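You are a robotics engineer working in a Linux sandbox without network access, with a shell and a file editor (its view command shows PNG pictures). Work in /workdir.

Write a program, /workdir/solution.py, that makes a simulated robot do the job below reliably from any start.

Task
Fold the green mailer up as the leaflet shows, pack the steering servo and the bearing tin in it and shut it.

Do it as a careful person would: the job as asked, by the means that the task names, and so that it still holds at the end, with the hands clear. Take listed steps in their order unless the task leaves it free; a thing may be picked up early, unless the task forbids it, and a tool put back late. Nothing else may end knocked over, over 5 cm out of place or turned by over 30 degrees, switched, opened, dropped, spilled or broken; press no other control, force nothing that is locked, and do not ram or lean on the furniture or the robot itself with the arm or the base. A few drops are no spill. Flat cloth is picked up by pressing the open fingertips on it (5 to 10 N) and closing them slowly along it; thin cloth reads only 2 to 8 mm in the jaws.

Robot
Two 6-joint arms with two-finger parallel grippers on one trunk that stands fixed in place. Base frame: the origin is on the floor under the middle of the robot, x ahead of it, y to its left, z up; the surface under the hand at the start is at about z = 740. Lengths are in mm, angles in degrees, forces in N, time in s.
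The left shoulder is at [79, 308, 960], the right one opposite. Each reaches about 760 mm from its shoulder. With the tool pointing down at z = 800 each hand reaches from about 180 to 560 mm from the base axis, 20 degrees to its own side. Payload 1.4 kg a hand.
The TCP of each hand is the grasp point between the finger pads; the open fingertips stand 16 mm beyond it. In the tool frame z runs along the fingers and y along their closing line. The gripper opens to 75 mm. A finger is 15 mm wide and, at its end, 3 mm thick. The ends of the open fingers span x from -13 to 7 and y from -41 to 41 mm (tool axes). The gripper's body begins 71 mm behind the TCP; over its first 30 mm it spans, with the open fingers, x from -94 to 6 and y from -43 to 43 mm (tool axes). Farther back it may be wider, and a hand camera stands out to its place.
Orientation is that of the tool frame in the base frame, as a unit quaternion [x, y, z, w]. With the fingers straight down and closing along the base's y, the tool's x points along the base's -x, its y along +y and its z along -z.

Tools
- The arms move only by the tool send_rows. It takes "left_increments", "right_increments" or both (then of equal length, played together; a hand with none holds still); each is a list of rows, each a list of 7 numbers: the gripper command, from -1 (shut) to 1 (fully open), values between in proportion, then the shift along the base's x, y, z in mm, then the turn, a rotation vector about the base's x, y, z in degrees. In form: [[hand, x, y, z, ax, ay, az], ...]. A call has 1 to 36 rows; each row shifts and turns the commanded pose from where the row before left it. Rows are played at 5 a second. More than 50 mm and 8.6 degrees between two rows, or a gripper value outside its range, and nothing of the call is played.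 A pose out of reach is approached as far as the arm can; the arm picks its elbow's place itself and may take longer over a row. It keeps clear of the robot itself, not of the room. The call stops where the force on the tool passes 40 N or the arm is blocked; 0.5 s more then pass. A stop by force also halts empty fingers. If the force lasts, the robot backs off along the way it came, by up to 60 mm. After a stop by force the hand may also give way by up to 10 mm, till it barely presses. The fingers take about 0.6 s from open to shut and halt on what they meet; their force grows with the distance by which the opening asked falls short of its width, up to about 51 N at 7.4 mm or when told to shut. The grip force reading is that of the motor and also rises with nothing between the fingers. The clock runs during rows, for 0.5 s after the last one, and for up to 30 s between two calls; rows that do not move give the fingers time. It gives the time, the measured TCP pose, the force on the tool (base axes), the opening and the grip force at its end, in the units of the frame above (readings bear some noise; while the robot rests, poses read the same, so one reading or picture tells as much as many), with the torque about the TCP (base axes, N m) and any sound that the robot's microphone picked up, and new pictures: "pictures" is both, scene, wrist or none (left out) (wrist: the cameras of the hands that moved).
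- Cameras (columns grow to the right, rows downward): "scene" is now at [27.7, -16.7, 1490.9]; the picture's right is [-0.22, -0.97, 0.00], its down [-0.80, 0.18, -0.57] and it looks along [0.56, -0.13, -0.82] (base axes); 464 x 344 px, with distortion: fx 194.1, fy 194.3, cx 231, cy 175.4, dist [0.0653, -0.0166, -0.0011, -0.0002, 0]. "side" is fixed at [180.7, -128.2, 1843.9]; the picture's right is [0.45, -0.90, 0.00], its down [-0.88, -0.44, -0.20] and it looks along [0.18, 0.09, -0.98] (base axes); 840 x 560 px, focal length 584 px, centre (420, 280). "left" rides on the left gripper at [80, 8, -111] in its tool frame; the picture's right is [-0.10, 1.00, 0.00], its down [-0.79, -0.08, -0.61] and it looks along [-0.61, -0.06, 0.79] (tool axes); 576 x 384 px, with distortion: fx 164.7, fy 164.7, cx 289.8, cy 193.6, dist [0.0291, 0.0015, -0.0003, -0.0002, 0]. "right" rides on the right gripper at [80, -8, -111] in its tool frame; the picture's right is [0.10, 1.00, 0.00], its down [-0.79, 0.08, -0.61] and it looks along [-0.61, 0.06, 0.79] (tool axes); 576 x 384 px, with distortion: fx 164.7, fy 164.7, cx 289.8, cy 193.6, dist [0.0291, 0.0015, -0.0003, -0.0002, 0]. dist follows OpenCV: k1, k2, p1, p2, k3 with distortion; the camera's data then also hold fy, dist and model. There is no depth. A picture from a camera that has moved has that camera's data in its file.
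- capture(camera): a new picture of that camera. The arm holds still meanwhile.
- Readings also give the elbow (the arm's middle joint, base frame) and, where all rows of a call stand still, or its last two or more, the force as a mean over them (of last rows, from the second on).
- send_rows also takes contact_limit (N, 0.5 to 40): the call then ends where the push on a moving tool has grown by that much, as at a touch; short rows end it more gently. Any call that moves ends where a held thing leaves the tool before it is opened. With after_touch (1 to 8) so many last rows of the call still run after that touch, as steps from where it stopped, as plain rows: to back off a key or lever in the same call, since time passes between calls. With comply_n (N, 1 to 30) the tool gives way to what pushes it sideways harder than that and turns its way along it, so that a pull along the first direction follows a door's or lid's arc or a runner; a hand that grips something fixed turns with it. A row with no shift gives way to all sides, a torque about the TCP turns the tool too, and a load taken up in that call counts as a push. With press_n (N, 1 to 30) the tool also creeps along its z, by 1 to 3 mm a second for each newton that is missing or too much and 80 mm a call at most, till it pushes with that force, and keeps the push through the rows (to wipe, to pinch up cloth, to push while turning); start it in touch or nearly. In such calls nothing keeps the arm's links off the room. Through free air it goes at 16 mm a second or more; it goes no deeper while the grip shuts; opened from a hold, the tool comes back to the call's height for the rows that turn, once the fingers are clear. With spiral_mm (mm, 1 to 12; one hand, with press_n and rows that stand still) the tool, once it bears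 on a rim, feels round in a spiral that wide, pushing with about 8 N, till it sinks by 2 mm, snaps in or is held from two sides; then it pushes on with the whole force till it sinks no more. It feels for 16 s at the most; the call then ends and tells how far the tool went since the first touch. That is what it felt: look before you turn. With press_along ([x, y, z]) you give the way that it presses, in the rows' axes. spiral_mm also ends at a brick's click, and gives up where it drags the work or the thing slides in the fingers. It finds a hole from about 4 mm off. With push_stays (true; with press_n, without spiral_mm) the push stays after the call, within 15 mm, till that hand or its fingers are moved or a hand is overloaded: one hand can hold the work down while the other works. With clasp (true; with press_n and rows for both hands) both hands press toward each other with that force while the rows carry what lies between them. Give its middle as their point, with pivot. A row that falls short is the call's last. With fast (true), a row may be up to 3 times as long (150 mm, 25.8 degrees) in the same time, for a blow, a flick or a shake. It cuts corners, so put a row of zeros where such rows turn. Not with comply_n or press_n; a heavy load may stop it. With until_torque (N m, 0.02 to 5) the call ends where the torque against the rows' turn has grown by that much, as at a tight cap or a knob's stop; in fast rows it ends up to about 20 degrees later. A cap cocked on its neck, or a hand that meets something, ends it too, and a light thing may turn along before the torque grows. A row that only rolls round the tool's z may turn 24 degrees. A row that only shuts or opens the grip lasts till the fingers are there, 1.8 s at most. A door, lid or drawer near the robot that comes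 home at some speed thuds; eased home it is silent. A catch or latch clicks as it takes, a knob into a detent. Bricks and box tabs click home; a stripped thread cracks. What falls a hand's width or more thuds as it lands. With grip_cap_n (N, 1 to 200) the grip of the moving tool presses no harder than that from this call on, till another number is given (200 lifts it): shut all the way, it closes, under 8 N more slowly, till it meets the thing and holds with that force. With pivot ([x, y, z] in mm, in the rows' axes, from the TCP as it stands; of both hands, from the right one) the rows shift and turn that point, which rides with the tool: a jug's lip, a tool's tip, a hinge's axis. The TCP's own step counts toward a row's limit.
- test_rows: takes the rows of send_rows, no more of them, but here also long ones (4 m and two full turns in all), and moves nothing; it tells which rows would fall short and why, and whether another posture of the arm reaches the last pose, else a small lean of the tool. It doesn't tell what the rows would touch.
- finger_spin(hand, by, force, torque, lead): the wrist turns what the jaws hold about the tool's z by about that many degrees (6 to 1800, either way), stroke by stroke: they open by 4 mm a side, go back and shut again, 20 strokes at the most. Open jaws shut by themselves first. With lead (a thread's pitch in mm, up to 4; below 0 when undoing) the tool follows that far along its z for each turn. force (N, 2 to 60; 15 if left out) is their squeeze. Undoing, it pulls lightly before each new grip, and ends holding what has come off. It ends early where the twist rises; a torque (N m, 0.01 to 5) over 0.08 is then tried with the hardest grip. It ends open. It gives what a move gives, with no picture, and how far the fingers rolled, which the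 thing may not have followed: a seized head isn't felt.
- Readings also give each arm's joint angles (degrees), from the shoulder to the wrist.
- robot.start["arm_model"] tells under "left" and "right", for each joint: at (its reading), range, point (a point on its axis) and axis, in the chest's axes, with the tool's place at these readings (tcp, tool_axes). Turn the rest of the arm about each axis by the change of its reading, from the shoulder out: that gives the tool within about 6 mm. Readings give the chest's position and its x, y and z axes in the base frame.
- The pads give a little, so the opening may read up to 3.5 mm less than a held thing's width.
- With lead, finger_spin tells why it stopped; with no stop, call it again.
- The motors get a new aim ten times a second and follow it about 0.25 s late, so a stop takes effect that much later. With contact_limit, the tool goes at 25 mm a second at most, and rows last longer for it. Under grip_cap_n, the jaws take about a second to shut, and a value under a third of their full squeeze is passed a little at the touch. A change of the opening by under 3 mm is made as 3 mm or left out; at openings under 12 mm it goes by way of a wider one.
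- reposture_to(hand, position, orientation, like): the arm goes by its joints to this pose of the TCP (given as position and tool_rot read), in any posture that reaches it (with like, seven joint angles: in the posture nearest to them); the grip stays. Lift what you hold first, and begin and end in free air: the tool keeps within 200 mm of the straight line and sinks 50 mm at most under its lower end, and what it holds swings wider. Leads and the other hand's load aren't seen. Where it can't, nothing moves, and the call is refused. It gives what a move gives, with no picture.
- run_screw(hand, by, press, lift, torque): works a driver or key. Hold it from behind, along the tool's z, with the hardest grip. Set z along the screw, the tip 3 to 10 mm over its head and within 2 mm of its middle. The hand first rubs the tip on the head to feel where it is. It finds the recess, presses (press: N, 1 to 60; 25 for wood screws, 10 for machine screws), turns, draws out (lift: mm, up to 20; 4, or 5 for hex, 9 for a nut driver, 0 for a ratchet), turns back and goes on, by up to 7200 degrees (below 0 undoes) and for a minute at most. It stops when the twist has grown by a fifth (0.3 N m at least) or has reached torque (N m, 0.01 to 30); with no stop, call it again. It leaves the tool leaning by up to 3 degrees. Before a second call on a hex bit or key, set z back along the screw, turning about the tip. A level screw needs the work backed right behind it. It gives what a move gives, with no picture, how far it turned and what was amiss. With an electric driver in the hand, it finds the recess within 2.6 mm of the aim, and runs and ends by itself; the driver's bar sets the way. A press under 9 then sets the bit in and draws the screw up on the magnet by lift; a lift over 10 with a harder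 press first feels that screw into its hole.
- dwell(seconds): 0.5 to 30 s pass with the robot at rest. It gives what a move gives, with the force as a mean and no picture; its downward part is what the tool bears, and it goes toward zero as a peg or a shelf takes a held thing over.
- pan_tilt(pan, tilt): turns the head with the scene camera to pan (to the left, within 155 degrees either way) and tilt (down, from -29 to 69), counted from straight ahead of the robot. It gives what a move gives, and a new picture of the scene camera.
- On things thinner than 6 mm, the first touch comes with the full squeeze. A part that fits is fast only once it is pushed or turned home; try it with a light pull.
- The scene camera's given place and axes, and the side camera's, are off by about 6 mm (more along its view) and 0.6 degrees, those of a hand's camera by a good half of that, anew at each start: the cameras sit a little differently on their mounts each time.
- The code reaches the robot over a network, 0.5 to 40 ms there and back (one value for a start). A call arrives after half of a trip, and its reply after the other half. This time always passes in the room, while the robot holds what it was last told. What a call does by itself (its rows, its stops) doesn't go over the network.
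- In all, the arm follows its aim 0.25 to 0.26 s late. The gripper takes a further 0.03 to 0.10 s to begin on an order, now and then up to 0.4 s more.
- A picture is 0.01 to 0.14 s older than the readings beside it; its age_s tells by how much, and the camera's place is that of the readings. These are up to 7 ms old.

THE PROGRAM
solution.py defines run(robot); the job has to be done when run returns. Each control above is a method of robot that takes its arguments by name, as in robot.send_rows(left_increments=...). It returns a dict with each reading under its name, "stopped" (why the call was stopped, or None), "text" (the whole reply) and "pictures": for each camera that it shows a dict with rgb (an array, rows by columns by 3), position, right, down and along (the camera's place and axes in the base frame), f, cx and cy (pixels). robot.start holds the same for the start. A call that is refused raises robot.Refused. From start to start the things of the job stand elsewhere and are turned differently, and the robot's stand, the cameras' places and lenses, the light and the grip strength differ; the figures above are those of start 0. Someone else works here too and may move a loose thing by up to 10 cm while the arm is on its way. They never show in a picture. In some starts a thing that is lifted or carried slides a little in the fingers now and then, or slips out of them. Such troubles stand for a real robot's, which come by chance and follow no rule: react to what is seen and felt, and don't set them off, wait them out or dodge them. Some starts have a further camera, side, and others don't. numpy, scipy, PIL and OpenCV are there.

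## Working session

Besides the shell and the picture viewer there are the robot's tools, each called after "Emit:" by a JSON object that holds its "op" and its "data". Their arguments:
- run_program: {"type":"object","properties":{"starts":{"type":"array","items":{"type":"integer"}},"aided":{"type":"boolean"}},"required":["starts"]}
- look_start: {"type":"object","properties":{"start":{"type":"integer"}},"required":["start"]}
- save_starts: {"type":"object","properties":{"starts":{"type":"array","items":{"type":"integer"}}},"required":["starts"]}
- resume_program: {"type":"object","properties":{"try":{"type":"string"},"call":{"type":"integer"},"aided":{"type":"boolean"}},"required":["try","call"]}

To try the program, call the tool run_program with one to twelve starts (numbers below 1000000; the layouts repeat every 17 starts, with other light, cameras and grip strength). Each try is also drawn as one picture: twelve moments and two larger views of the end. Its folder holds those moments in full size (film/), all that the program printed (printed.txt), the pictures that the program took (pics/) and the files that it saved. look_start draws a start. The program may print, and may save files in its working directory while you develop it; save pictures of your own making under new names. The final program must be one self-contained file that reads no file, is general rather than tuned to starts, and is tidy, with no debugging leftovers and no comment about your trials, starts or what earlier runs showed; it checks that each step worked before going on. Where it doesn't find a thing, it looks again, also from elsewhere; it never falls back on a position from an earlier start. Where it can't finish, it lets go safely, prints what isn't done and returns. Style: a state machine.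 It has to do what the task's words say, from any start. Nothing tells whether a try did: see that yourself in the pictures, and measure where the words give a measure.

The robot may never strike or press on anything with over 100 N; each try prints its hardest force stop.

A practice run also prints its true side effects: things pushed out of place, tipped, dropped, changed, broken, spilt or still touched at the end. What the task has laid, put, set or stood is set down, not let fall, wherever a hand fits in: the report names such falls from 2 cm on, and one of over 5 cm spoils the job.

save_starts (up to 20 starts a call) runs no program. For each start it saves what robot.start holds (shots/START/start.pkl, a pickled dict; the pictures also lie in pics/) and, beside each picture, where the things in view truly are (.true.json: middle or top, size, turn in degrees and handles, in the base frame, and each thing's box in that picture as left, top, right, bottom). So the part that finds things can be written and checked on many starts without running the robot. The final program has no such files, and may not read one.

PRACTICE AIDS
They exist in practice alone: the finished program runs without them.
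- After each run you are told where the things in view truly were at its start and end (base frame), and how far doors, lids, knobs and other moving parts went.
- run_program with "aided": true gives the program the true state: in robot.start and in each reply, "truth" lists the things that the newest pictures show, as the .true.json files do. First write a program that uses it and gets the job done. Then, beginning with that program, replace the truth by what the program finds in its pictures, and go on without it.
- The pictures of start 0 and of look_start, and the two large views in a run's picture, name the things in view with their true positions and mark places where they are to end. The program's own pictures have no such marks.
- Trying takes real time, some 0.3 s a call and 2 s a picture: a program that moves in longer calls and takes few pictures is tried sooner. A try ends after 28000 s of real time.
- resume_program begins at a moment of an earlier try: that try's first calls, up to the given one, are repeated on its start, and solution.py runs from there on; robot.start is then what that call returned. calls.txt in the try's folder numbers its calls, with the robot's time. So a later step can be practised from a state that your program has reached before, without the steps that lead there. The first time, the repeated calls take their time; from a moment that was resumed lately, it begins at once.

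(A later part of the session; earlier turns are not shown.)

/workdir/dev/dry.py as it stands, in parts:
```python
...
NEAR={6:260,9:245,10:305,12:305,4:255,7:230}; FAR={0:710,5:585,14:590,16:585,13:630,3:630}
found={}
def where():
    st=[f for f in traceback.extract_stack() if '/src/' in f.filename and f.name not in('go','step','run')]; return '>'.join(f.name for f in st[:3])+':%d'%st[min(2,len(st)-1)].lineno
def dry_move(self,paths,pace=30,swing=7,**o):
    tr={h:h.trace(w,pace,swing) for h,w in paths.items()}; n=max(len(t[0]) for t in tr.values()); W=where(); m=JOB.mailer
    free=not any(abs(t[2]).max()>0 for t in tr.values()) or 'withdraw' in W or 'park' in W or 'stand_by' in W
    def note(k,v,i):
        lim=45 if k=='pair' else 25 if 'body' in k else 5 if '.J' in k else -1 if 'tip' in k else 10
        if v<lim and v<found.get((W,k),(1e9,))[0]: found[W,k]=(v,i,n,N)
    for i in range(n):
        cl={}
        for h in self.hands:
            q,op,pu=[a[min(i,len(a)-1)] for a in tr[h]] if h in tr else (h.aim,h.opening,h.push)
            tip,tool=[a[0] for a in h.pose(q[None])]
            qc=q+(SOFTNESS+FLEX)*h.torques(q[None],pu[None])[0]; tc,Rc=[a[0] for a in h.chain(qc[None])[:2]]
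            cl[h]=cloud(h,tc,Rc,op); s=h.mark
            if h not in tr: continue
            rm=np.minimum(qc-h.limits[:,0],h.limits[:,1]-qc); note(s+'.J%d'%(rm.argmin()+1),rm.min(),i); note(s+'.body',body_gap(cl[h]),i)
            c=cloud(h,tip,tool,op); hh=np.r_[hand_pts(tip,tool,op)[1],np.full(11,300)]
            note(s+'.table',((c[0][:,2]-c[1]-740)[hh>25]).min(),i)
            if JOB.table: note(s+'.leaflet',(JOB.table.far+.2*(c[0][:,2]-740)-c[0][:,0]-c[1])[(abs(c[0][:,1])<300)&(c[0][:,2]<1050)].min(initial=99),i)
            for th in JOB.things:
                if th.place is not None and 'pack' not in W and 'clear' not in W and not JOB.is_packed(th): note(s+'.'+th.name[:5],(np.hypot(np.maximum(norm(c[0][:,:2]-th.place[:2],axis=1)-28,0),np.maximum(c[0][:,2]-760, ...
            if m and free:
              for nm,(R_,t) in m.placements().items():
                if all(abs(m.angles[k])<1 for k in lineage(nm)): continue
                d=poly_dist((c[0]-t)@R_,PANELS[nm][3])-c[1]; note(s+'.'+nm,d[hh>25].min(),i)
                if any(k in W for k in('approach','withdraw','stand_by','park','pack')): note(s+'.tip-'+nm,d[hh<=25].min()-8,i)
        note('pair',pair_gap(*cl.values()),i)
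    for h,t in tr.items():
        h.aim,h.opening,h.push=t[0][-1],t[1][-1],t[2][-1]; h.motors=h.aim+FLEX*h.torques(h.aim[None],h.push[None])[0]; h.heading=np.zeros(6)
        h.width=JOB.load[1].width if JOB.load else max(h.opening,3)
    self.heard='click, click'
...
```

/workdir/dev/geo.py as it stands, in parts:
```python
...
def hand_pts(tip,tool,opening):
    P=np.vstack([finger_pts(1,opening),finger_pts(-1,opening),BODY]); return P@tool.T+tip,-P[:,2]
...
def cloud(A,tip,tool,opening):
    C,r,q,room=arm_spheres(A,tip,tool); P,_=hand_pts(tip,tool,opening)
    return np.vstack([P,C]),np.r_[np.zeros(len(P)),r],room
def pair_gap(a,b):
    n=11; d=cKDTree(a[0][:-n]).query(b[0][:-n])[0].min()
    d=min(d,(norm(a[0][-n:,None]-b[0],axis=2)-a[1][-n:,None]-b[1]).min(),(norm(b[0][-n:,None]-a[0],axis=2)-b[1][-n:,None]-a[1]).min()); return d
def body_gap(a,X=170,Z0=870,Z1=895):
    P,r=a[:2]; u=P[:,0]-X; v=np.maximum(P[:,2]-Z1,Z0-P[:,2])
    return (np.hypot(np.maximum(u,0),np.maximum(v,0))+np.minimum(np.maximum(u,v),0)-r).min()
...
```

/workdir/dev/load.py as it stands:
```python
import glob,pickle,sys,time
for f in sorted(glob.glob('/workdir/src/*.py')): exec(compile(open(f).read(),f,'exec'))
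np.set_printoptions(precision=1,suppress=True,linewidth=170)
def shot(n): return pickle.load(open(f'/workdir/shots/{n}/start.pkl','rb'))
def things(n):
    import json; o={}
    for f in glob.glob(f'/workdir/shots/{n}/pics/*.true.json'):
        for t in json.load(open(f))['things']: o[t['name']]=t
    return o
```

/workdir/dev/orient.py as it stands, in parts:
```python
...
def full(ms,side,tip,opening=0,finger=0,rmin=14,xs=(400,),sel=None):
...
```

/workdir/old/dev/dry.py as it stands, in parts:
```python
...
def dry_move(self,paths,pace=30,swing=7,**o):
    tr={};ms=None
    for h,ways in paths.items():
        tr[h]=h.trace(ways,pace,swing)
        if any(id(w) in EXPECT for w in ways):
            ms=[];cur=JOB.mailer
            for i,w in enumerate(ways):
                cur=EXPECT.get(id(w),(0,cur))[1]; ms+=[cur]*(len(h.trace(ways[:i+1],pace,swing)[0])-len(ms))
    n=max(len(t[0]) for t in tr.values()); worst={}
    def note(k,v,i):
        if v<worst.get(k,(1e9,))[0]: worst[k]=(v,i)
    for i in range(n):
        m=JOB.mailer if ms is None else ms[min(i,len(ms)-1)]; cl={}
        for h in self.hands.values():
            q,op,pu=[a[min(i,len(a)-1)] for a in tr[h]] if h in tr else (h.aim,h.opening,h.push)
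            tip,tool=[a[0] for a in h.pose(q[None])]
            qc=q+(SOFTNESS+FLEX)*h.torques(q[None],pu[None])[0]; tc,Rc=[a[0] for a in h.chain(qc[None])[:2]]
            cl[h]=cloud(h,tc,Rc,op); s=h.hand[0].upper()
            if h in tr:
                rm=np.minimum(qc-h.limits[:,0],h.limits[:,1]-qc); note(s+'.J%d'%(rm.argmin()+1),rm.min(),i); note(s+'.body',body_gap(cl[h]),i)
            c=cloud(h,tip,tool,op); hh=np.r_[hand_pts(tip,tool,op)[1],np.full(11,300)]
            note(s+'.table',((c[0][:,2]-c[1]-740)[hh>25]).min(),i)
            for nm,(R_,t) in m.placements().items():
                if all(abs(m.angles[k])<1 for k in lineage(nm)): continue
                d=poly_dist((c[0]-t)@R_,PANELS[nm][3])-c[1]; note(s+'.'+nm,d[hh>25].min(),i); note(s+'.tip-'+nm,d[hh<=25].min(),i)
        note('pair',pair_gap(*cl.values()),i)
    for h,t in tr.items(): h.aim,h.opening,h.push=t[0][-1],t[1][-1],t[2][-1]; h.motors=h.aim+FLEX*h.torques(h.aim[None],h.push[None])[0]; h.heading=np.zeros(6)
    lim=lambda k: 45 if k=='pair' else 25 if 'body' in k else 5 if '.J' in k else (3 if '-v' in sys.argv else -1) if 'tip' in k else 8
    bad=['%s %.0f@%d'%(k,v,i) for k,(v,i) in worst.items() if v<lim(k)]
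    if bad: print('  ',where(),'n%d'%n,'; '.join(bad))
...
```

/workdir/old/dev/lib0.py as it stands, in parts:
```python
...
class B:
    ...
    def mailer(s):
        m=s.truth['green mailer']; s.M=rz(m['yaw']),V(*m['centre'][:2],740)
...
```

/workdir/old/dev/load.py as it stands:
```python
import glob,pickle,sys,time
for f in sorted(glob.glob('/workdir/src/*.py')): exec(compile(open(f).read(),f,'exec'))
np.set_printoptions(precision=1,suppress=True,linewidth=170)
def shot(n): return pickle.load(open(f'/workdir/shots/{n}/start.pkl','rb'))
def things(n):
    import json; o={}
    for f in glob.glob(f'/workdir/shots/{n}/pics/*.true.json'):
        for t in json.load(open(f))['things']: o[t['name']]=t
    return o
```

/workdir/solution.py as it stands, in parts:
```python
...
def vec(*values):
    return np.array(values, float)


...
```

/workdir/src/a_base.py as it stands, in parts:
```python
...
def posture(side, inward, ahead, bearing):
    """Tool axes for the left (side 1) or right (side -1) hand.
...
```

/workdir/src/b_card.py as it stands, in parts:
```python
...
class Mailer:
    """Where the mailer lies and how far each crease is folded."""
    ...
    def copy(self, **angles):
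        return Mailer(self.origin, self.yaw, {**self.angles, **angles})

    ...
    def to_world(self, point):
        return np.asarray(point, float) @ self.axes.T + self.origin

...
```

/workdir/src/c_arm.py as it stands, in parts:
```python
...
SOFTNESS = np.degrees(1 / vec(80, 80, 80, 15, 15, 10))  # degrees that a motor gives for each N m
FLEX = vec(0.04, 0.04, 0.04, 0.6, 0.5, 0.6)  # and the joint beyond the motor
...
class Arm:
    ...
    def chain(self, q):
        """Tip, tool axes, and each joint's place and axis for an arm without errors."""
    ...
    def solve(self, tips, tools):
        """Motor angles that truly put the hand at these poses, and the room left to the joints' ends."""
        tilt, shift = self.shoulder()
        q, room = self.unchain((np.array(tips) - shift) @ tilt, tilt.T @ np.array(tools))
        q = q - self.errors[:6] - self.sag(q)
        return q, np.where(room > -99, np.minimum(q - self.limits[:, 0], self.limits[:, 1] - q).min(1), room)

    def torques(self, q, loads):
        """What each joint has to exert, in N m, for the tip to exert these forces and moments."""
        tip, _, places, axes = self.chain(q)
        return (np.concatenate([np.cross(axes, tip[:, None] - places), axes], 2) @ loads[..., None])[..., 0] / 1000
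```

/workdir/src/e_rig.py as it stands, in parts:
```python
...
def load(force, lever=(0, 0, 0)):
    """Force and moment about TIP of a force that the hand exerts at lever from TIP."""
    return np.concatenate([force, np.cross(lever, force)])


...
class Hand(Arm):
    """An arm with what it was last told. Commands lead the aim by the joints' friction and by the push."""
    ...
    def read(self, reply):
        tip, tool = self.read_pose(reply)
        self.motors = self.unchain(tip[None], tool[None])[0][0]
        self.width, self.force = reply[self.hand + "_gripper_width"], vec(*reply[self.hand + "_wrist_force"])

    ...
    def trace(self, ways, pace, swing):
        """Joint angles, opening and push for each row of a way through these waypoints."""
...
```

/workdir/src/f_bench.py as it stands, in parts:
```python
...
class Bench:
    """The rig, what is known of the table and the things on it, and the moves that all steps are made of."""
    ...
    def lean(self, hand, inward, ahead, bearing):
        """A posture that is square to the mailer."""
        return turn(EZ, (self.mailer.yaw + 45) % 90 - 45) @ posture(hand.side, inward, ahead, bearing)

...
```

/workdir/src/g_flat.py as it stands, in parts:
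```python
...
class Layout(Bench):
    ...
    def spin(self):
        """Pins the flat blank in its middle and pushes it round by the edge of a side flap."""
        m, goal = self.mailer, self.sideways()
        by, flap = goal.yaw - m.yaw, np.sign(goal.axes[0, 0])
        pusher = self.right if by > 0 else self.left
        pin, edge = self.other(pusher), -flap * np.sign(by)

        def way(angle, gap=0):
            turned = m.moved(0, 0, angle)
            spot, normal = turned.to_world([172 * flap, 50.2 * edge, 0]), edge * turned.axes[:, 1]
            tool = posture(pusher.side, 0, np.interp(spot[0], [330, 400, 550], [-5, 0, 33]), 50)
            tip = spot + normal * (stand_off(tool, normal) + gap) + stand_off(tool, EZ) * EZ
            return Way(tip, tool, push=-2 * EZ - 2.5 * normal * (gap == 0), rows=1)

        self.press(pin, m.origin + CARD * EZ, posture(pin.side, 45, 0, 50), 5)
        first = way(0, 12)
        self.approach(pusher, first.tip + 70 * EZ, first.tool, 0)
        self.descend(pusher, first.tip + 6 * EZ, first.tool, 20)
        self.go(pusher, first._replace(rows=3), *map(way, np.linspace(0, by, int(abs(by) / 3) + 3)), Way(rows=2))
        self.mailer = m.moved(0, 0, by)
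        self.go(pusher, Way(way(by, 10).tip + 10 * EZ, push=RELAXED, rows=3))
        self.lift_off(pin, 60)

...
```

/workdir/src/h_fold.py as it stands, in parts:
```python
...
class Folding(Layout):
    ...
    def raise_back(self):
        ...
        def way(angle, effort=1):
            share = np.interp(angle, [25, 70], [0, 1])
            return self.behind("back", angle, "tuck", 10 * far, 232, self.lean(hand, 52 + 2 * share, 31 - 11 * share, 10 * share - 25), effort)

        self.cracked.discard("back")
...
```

```bash
cd /workdir && cat > tmp/p4.py <<'E'
exec(open('/workdir/dev/load.py').read()); exec(open('/workdir/dev/geo.py').read())
s=shot(15); L,R=Hand('left',s),Hand('right',s)
def ev(h,tip,tool,push=(0,0,0),op=0):
    q,room=h.solve([tip],[tool]); qc=q+(SOFTNESS+FLEX)*h.torques(q,load(push)[None]); tc,Rc=[a[0] for a in h.chain(qc)[:2]]
    c=cloud(h,tip,tool,op); hh=np.r_[hand_pts(tip,tool,op)[1],np.full(11,300)]
    low=c[0][c[0][:,2]-c[1]<772]
    return cloud(h,tc,Rc,op),room[0],(c[0][:,2]-c[1]-740)[hh>25].min(),low
print('raise_back start')
for inw,ah,be in [(52,31,-25),(52,20,-15),(50,10,0),(50,0,0),(50,20,0),(45,20,-10),(45,10,0),(45,0,0),(45,10,20),(40,10,0),(40,0,0),(50,0,20),(50,-10,20)]:
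    o=''
    for x,y in((340,290),(365,290),(350,238)):
        c,room,tab,low=ev(L,vec(x,y,745),posture(1,inw,ah,be)); o+=' | body %.0f room %.0f table %.0f lowy %.0f'%(body_gap(c),room,tab,low[:,1].max())
    print(inw,ah,be,o)
print('spin')
res=[]
for pi,pa,pb in [(45,0,50),(45,0,90),(50,15,70),(50,20,90),(50,0,20),(55,15,50),(55,0,90),(55,25,90)]:
  for ui,ub in[(0,50),(0,80),(0,30),(10,50),(10,80),(10,30)]:
    w=[999]*4
    for xc in(295,355,377):
        a,ra,ta,_=ev(L,vec(xc,0,743),posture(1,pi,pa,pb),(0,0,-5))
        for yaw in range(-90,1,15):
            spot=Mailer([xc,0,740],yaw).to_world([172,-56,2]); b,rb,tb,_=ev(R,spot,posture(-1,ui,np.interp(spot[0],[330,400,550],[-5,0,33]),ub))
            w=np.minimum(w,[pair_gap(a,b),min(body_gap(a),body_gap(b)),min(ra,rb),min(ta,tb)])
    res.append((min(w[0]-45,w[1]-25,w[2]-5,w[3]-8),pi,pa,pb,ui,ub,w))
for r in sorted(res,key=lambda r:-r[0])[:8]: print(r[1:])
E
python3 tmp/p4.py
```

```text
raise_back start
52 31 -25  | body 28 room 34 table 9 lowy 427 | body 51 room 34 table 9 lowy 427 | body 37 room 34 table 9 lowy 375
52 20 -15  | body 37 room 37 table 11 lowy 418 | body 62 room 36 table 11 lowy 418 | body 47 room 35 table 11 lowy 366
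50 10 0  | body 48 room 40 table 15 lowy 386 | body 72 room 40 table 15 lowy 386 | body 58 room 38 table 15 lowy 334
50 0 0  | body 63 room 40 table 16 lowy 384 | body 88 room 37 table 16 lowy 384 | body 73 room 40 table 16 lowy 332
50 20 0  | body 43 room 38 table 14 lowy 385 | body 62 room 37 table 14 lowy 385 | body 51 room 37 table 14 lowy 333
45 20 -10  | body 32 room 42 table 18 lowy 387 | body 55 room 42 table 18 lowy 387 | body 41 room 42 table 18 lowy 335
45 10 0  | body 44 room 44 table 18 lowy 374 | body 69 room 44 table 18 lowy 374 | body 54 room 43 table 18 lowy 322
45 0 0  | body 63 room 44 table 20 lowy 371 | body 88 room 42 table 20 lowy 371 | body 73 room 44 table 20 lowy 319
45 10 20  | body 58 room 44 table 17 lowy 371 | body 79 room 43 table 17 lowy 371 | body 66 room 43 table 17 lowy 319
40 10 0  | body 42 room 48 table 21 lowy 370 | body 67 room 48 table 21 lowy 370 | body 52 room 48 table 21 lowy 318
40 0 0  | body 63 room 48 table 22 lowy 369 | body 88 room 45 table 22 lowy 369 | body 73 room 49 table 22 lowy 317
50 0 20  | body 70 room 40 table 15 lowy 384 | body 93 room 38 table 15 lowy 384 | body 80 room 40 table 15 lowy 332
50 -10 20  | body 82 room 31 table 15 lowy 383 | body 107 room 28 table 15 lowy 383 | body 92 room 40 table 15 lowy 331
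spin
(45, 0, 90, 10, 80, array([40.1, 40.8, 33.3,  7.2]))
(45, 0, 90, 0, 80, array([34.4, 40.3, 38.9,  7.2]))
(50, 15, 70, 0, 80, array([39.8, 37.3, 30.2, -9.8]))
(50, 15, 70, 10, 80, array([44.2, 37.3, 30.2, -9.8]))
(50, 20, 90, 0, 80, array([ 64. ,  14.6,  25.7, -11.2]))
(50, 20, 90, 10, 80, array([ 70.4,  14.6,  25.7, -11.2]))
(50, 0, 20, 10, 80, array([20.7, 40.8, 33.3, 13.2]))
(55, 15, 50, 0, 80, array([ 25.9,  40.3,  30.6, -18.8]))
```

```bash
cd /workdir && python3 - <<'E'
s=open('tmp/p4.py').read()
a=s.index("print('raise_back"); b=s.index("print('spin')")
s=s[:a]+'''
import itertools
res=[]
U={}
for r,ui,ub in itertools.product((172,185),(0,10),(60,80,100)):
    U[r,ui,ub]={xc:[ev(R,sp,posture(-1,ui,np.interp(sp[0],[330,400,550],[-5,0,33]),ub)) for sp in [Mailer([xc,0,740],yaw).to_world([r,-56,2]) for yaw in (-90,-75,-45,-15,0)]] for xc in(295,377)}
for pi,pa,pb in itertools.product((30,35,40),(5,15,25),(60,75,90)):
    P={xc:ev(L,vec(xc,0,743),posture(1,pi,pa,pb),(0,0,-5)) for xc in (295,377)}
    for k,u in U.items():
        w=[999]*4
        for xc in P:
            a,ra,ta,_=P[xc]
            for b,rb,tb,_ in u[xc]: w=np.minimum(w,[pair_gap(a,b),min(body_gap(a),body_gap(b)),min(ra,rb),min(ta,tb)])
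        res.append((min(w[0]-45,w[1]-25,w[2]-5,w[3]-8),pi,pa,pb,k,w))
for r in sorted(res,key=lambda r:-r[0])[:8]: print(r[1:])
'''
open('tmp/p5.py','w').write(s)
E
python3 tmp/p5.py
```

```text
(35, 15, 90, (185, 10, 80), array([66. , 40.8, 31.8, 20.4]))
(30, 15, 90, (185, 10, 80), array([57.1, 40.8, 31.8, 20.4]))
(40, 5, 90, (185, 10, 80), array([56.9, 40.8, 31.8, 19.4]))
(35, 5, 90, (185, 10, 80), array([54.8, 40.8, 31.8, 20.4]))
(35, 15, 90, (172, 10, 80), array([54.7, 40.8, 33.3, 20.5]))
(35, 25, 60, (185, 10, 80), array([54. , 39.4, 31.8, 19.9]))
(35, 25, 75, (185, 10, 80), array([60.6, 33.7, 31.8, 19.1]))
(40, 15, 90, (172, 10, 80), array([62.7, 40.8, 33.3, 16.1]))
```

```bash
cd /workdir && python3 - <<'E'
def sub(p,a,b):
    s=open(p).read(); assert a in s,(p,a); open(p,'w').write(s.replace(a,b))
sub('src/g_flat.py','[172 * flap, 50.2 * edge, 0]','[180 * flap, 49.8 * edge, 0]')
sub('src/g_flat.py','posture(pusher.side, 0, np.interp(spot[0], [330, 400, 550], [-5, 0, 33]), 50)','posture(pusher.side, 8, np.interp(spot[0], [330, 400, 550], [-5, 0, 33]), 80)')
sub('src/g_flat.py','posture(pin.side, 45, 0, 50)','posture(pin.side, 35, 15, 90)')
sub('src/h_fold.py','''            share = np.interp(angle, [25, 70], [0, 1])
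            return self.behind("back", angle, "tuck", 10 * far, 232, self.lean(hand, 52 + 2 * share, 31 - 11 * share, 10 * share - 25), effort)
''','''            return self.behind("back", angle, "tuck", 10 * far, 232, self.lean(hand, np.interp(angle, [25, 70], [50, 55]), 10, 0), effort)
''')
sub('dev/dry.py',"    free=not any(","""    ms=None
    for h,ways in paths.items():
        if any(id(w.tip) in EXPECT for w in ways):
            ms=[];cur=m
            for i,w in enumerate(ways):
                cur=EXPECT.get(id(w.tip),(0,cur))[1]; ms+=[cur]*(len(h.trace(ways[:i+1],pace,swing)[0])-len(ms))
    free=ms or not any(""")
sub('dev/dry.py',"        cl={}\n","        cl={}\n        if ms: m=ms[min(i,len(ms)-1)]\n")
sub('dev/dry.py',"            if m and free:","            lo=c[0][c[0][:,2]-c[1]<768]\n            if len(lo): k=W.split('>')[0].split(':')[0]; LOW[k]=max(LOW.get(k,(0,0)),tuple(abs(lo[abs(lo[:,1]).argmax()][1::-1]).round()))\n            if m and free:")
sub('dev/dry.py',"found={}\n","""found={}; EXPECT={}; LOW={}
_b=Bench.behind
def behind(s,crease,angle,*a,**k):
    w=_b(s,crease,angle,*a,**k); EXPECT[id(w.tip)]=(w,s.mailer.copy(**{crease:angle})); return w
Bench.behind=behind
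_c=cradle
def cradle(m,*a):
    w=_c(m,*a); EXPECT[id(w.tip)]=(w,m.copy()); return w
""")
open('dev/dry.py','a').write("print({k:tuple(map(int,v)) for k,v in LOW.items() if v[0]>250})\n")
E
time python3 dev/dry.py [15]
```

```text
15 learn clear slide spin crack_front fold_front crack_back raise_back shift fold_back shift fold_ears fold_ears make_side make_side fold_wing fold_wing pack pack crack_tuck shut done
  inspect>stand_by>withdraw:52 L.body 5@7/15#15; pair 39@0/25#15
  spin>lift_off:105 pair 39@7/8#15
  crack_front:32 L.body 24@0/7#15
  crack_back>grip_front:119 R.front 5@6/10#15
  raise_back:79 L.tuck 0@0/24#15
  raise_back:82 L.tuck 0@4/12#15
  fold_back:98 L.wingL 0@11/38#15; L.lid 1@26/38#15
  fold_back:101 L.lid 1@5/17#15; L.wingL 0@5/17#15
  fold_ears:118 R.back_earR 6@5/31#15; R.lid 6@9/31#15; R.wingR 5@28/31#15; R.tuck 4@11/31#15; R.front_earR 6@5/31#15; L.back_earL 6@5/31#15; L.lid 6@9/31#15; L.wingL 5@28/31#15; L.tuck 4@11/31#15; L.front_earL 6@5/31#15
  fold_ears:121 R.wingR 6@4/10#15; L.wingL 6@4/10#15
  make_side>press:101 R.table 7@1/6#15; L.table 7@1/6#15
  make_side>grip_front:119 L.front 2@6/10#15; R.front 2@6/10#15
  make_side>crack_side:149 R.table 7@0/14#15; L.table 7@0/14#15
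  make_side>crack_side:151 L.front 2@5/6#15; R.front 2@5/6#15
  make_side>roll_side:190 R.innerR 6@4/6#15; L.innerL 6@4/6#15
  make_side>click_side:203 R.outerR 0@1/13#15; R.topR 0@4/13#15; R.innerR 1@5/13#15; R.front_earR 0@1/13#15; L.outerL 0@1/13#15; L.topL 0@4/13#15; L.innerL 1@5/13#15; L.front_earL 0@1/13#15
  make_side>click_side:210 R.outerR 3@0/6#15; R.topR 0@0/6#15; R.innerR 1@1/6#15; R.front_earR 1@0/6#15; L.outerL 3@0/6#15; L.topL 0@0/6#15; L.innerL 1@1/6#15; L.front_earL 1@0/6#15
  fold_wing>press:99 L.front 5@4/6#15; R.front 5@4/6#15
  fold_wing:32 R.wingR 10@5/7#15; L.wingL 10@5/7#15
  fold_wing:34 R.wingR 0@4/11#15; R.lid 0@3/11#15; R.tuck 0@3/11#15; L.wingL 0@4/11#15; L.lid 0@3/11#15; L.tuck 0@3/11#15
  fold_wing:37 R.lid 0@0/10#15; R.tuck 1@0/10#15; R.wingR 0@0/10#15; L.lid 0@0/10#15; L.tuck 1@0/10#15; L.wingL 0@0/10#15
  pack>set_down:66 R.wingR 7@0/4#15
  crack_tuck>grip_front:119 L.topL 10@3/10#15; L.innerL 9@3/10#15; L.front 4@6/10#15
  crack_tuck:58 R.tuck 7@8/12#15
  crack_tuck:64 R.tuck 7@3/8#15
  shut>lower_lid:119 L.lid 5@0/10#15; L.wingL 7@0/10#15; L.tuck 9@3/6#15
{'clear': (470, 365), 'raise_back': (380, 354), 'fold_ears': (291, 289), 'make_side': (346, 470), 'pack': (485, 367)}
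real	1m2.794s
user	1m2.865s
sys	0m0.088s
```

```bash
cd /workdir; ls; wc -l src/*.py dev/*.py
```

```text
dev
old
pics
runs
shots
solution.py
src
start0
tmp
    61 src/a_base.py
   122 src/b_card.py
   107 src/c_arm.py
   307 src/d_sight.py
   218 src/e_rig.py
   146 src/f_bench.py
   121 src/g_flat.py
   214 src/h_fold.py
   141 src/i_lid.py
   103 src/j_pack.py
   118 src/k_job.py
     2 src/z_run.py
    12 dev/cam.py
    76 dev/dry.py
    80 dev/fit0.py
    35 dev/geo.py
   100 dev/harness.py
    27 dev/kin.py
     6 dev/lg.py
     9 dev/load.py
    11 dev/mk.py
    61 dev/orient.py
    14 dev/plan.py
    12 dev/replay.py
    24 dev/sheet.py
  2127 total
```

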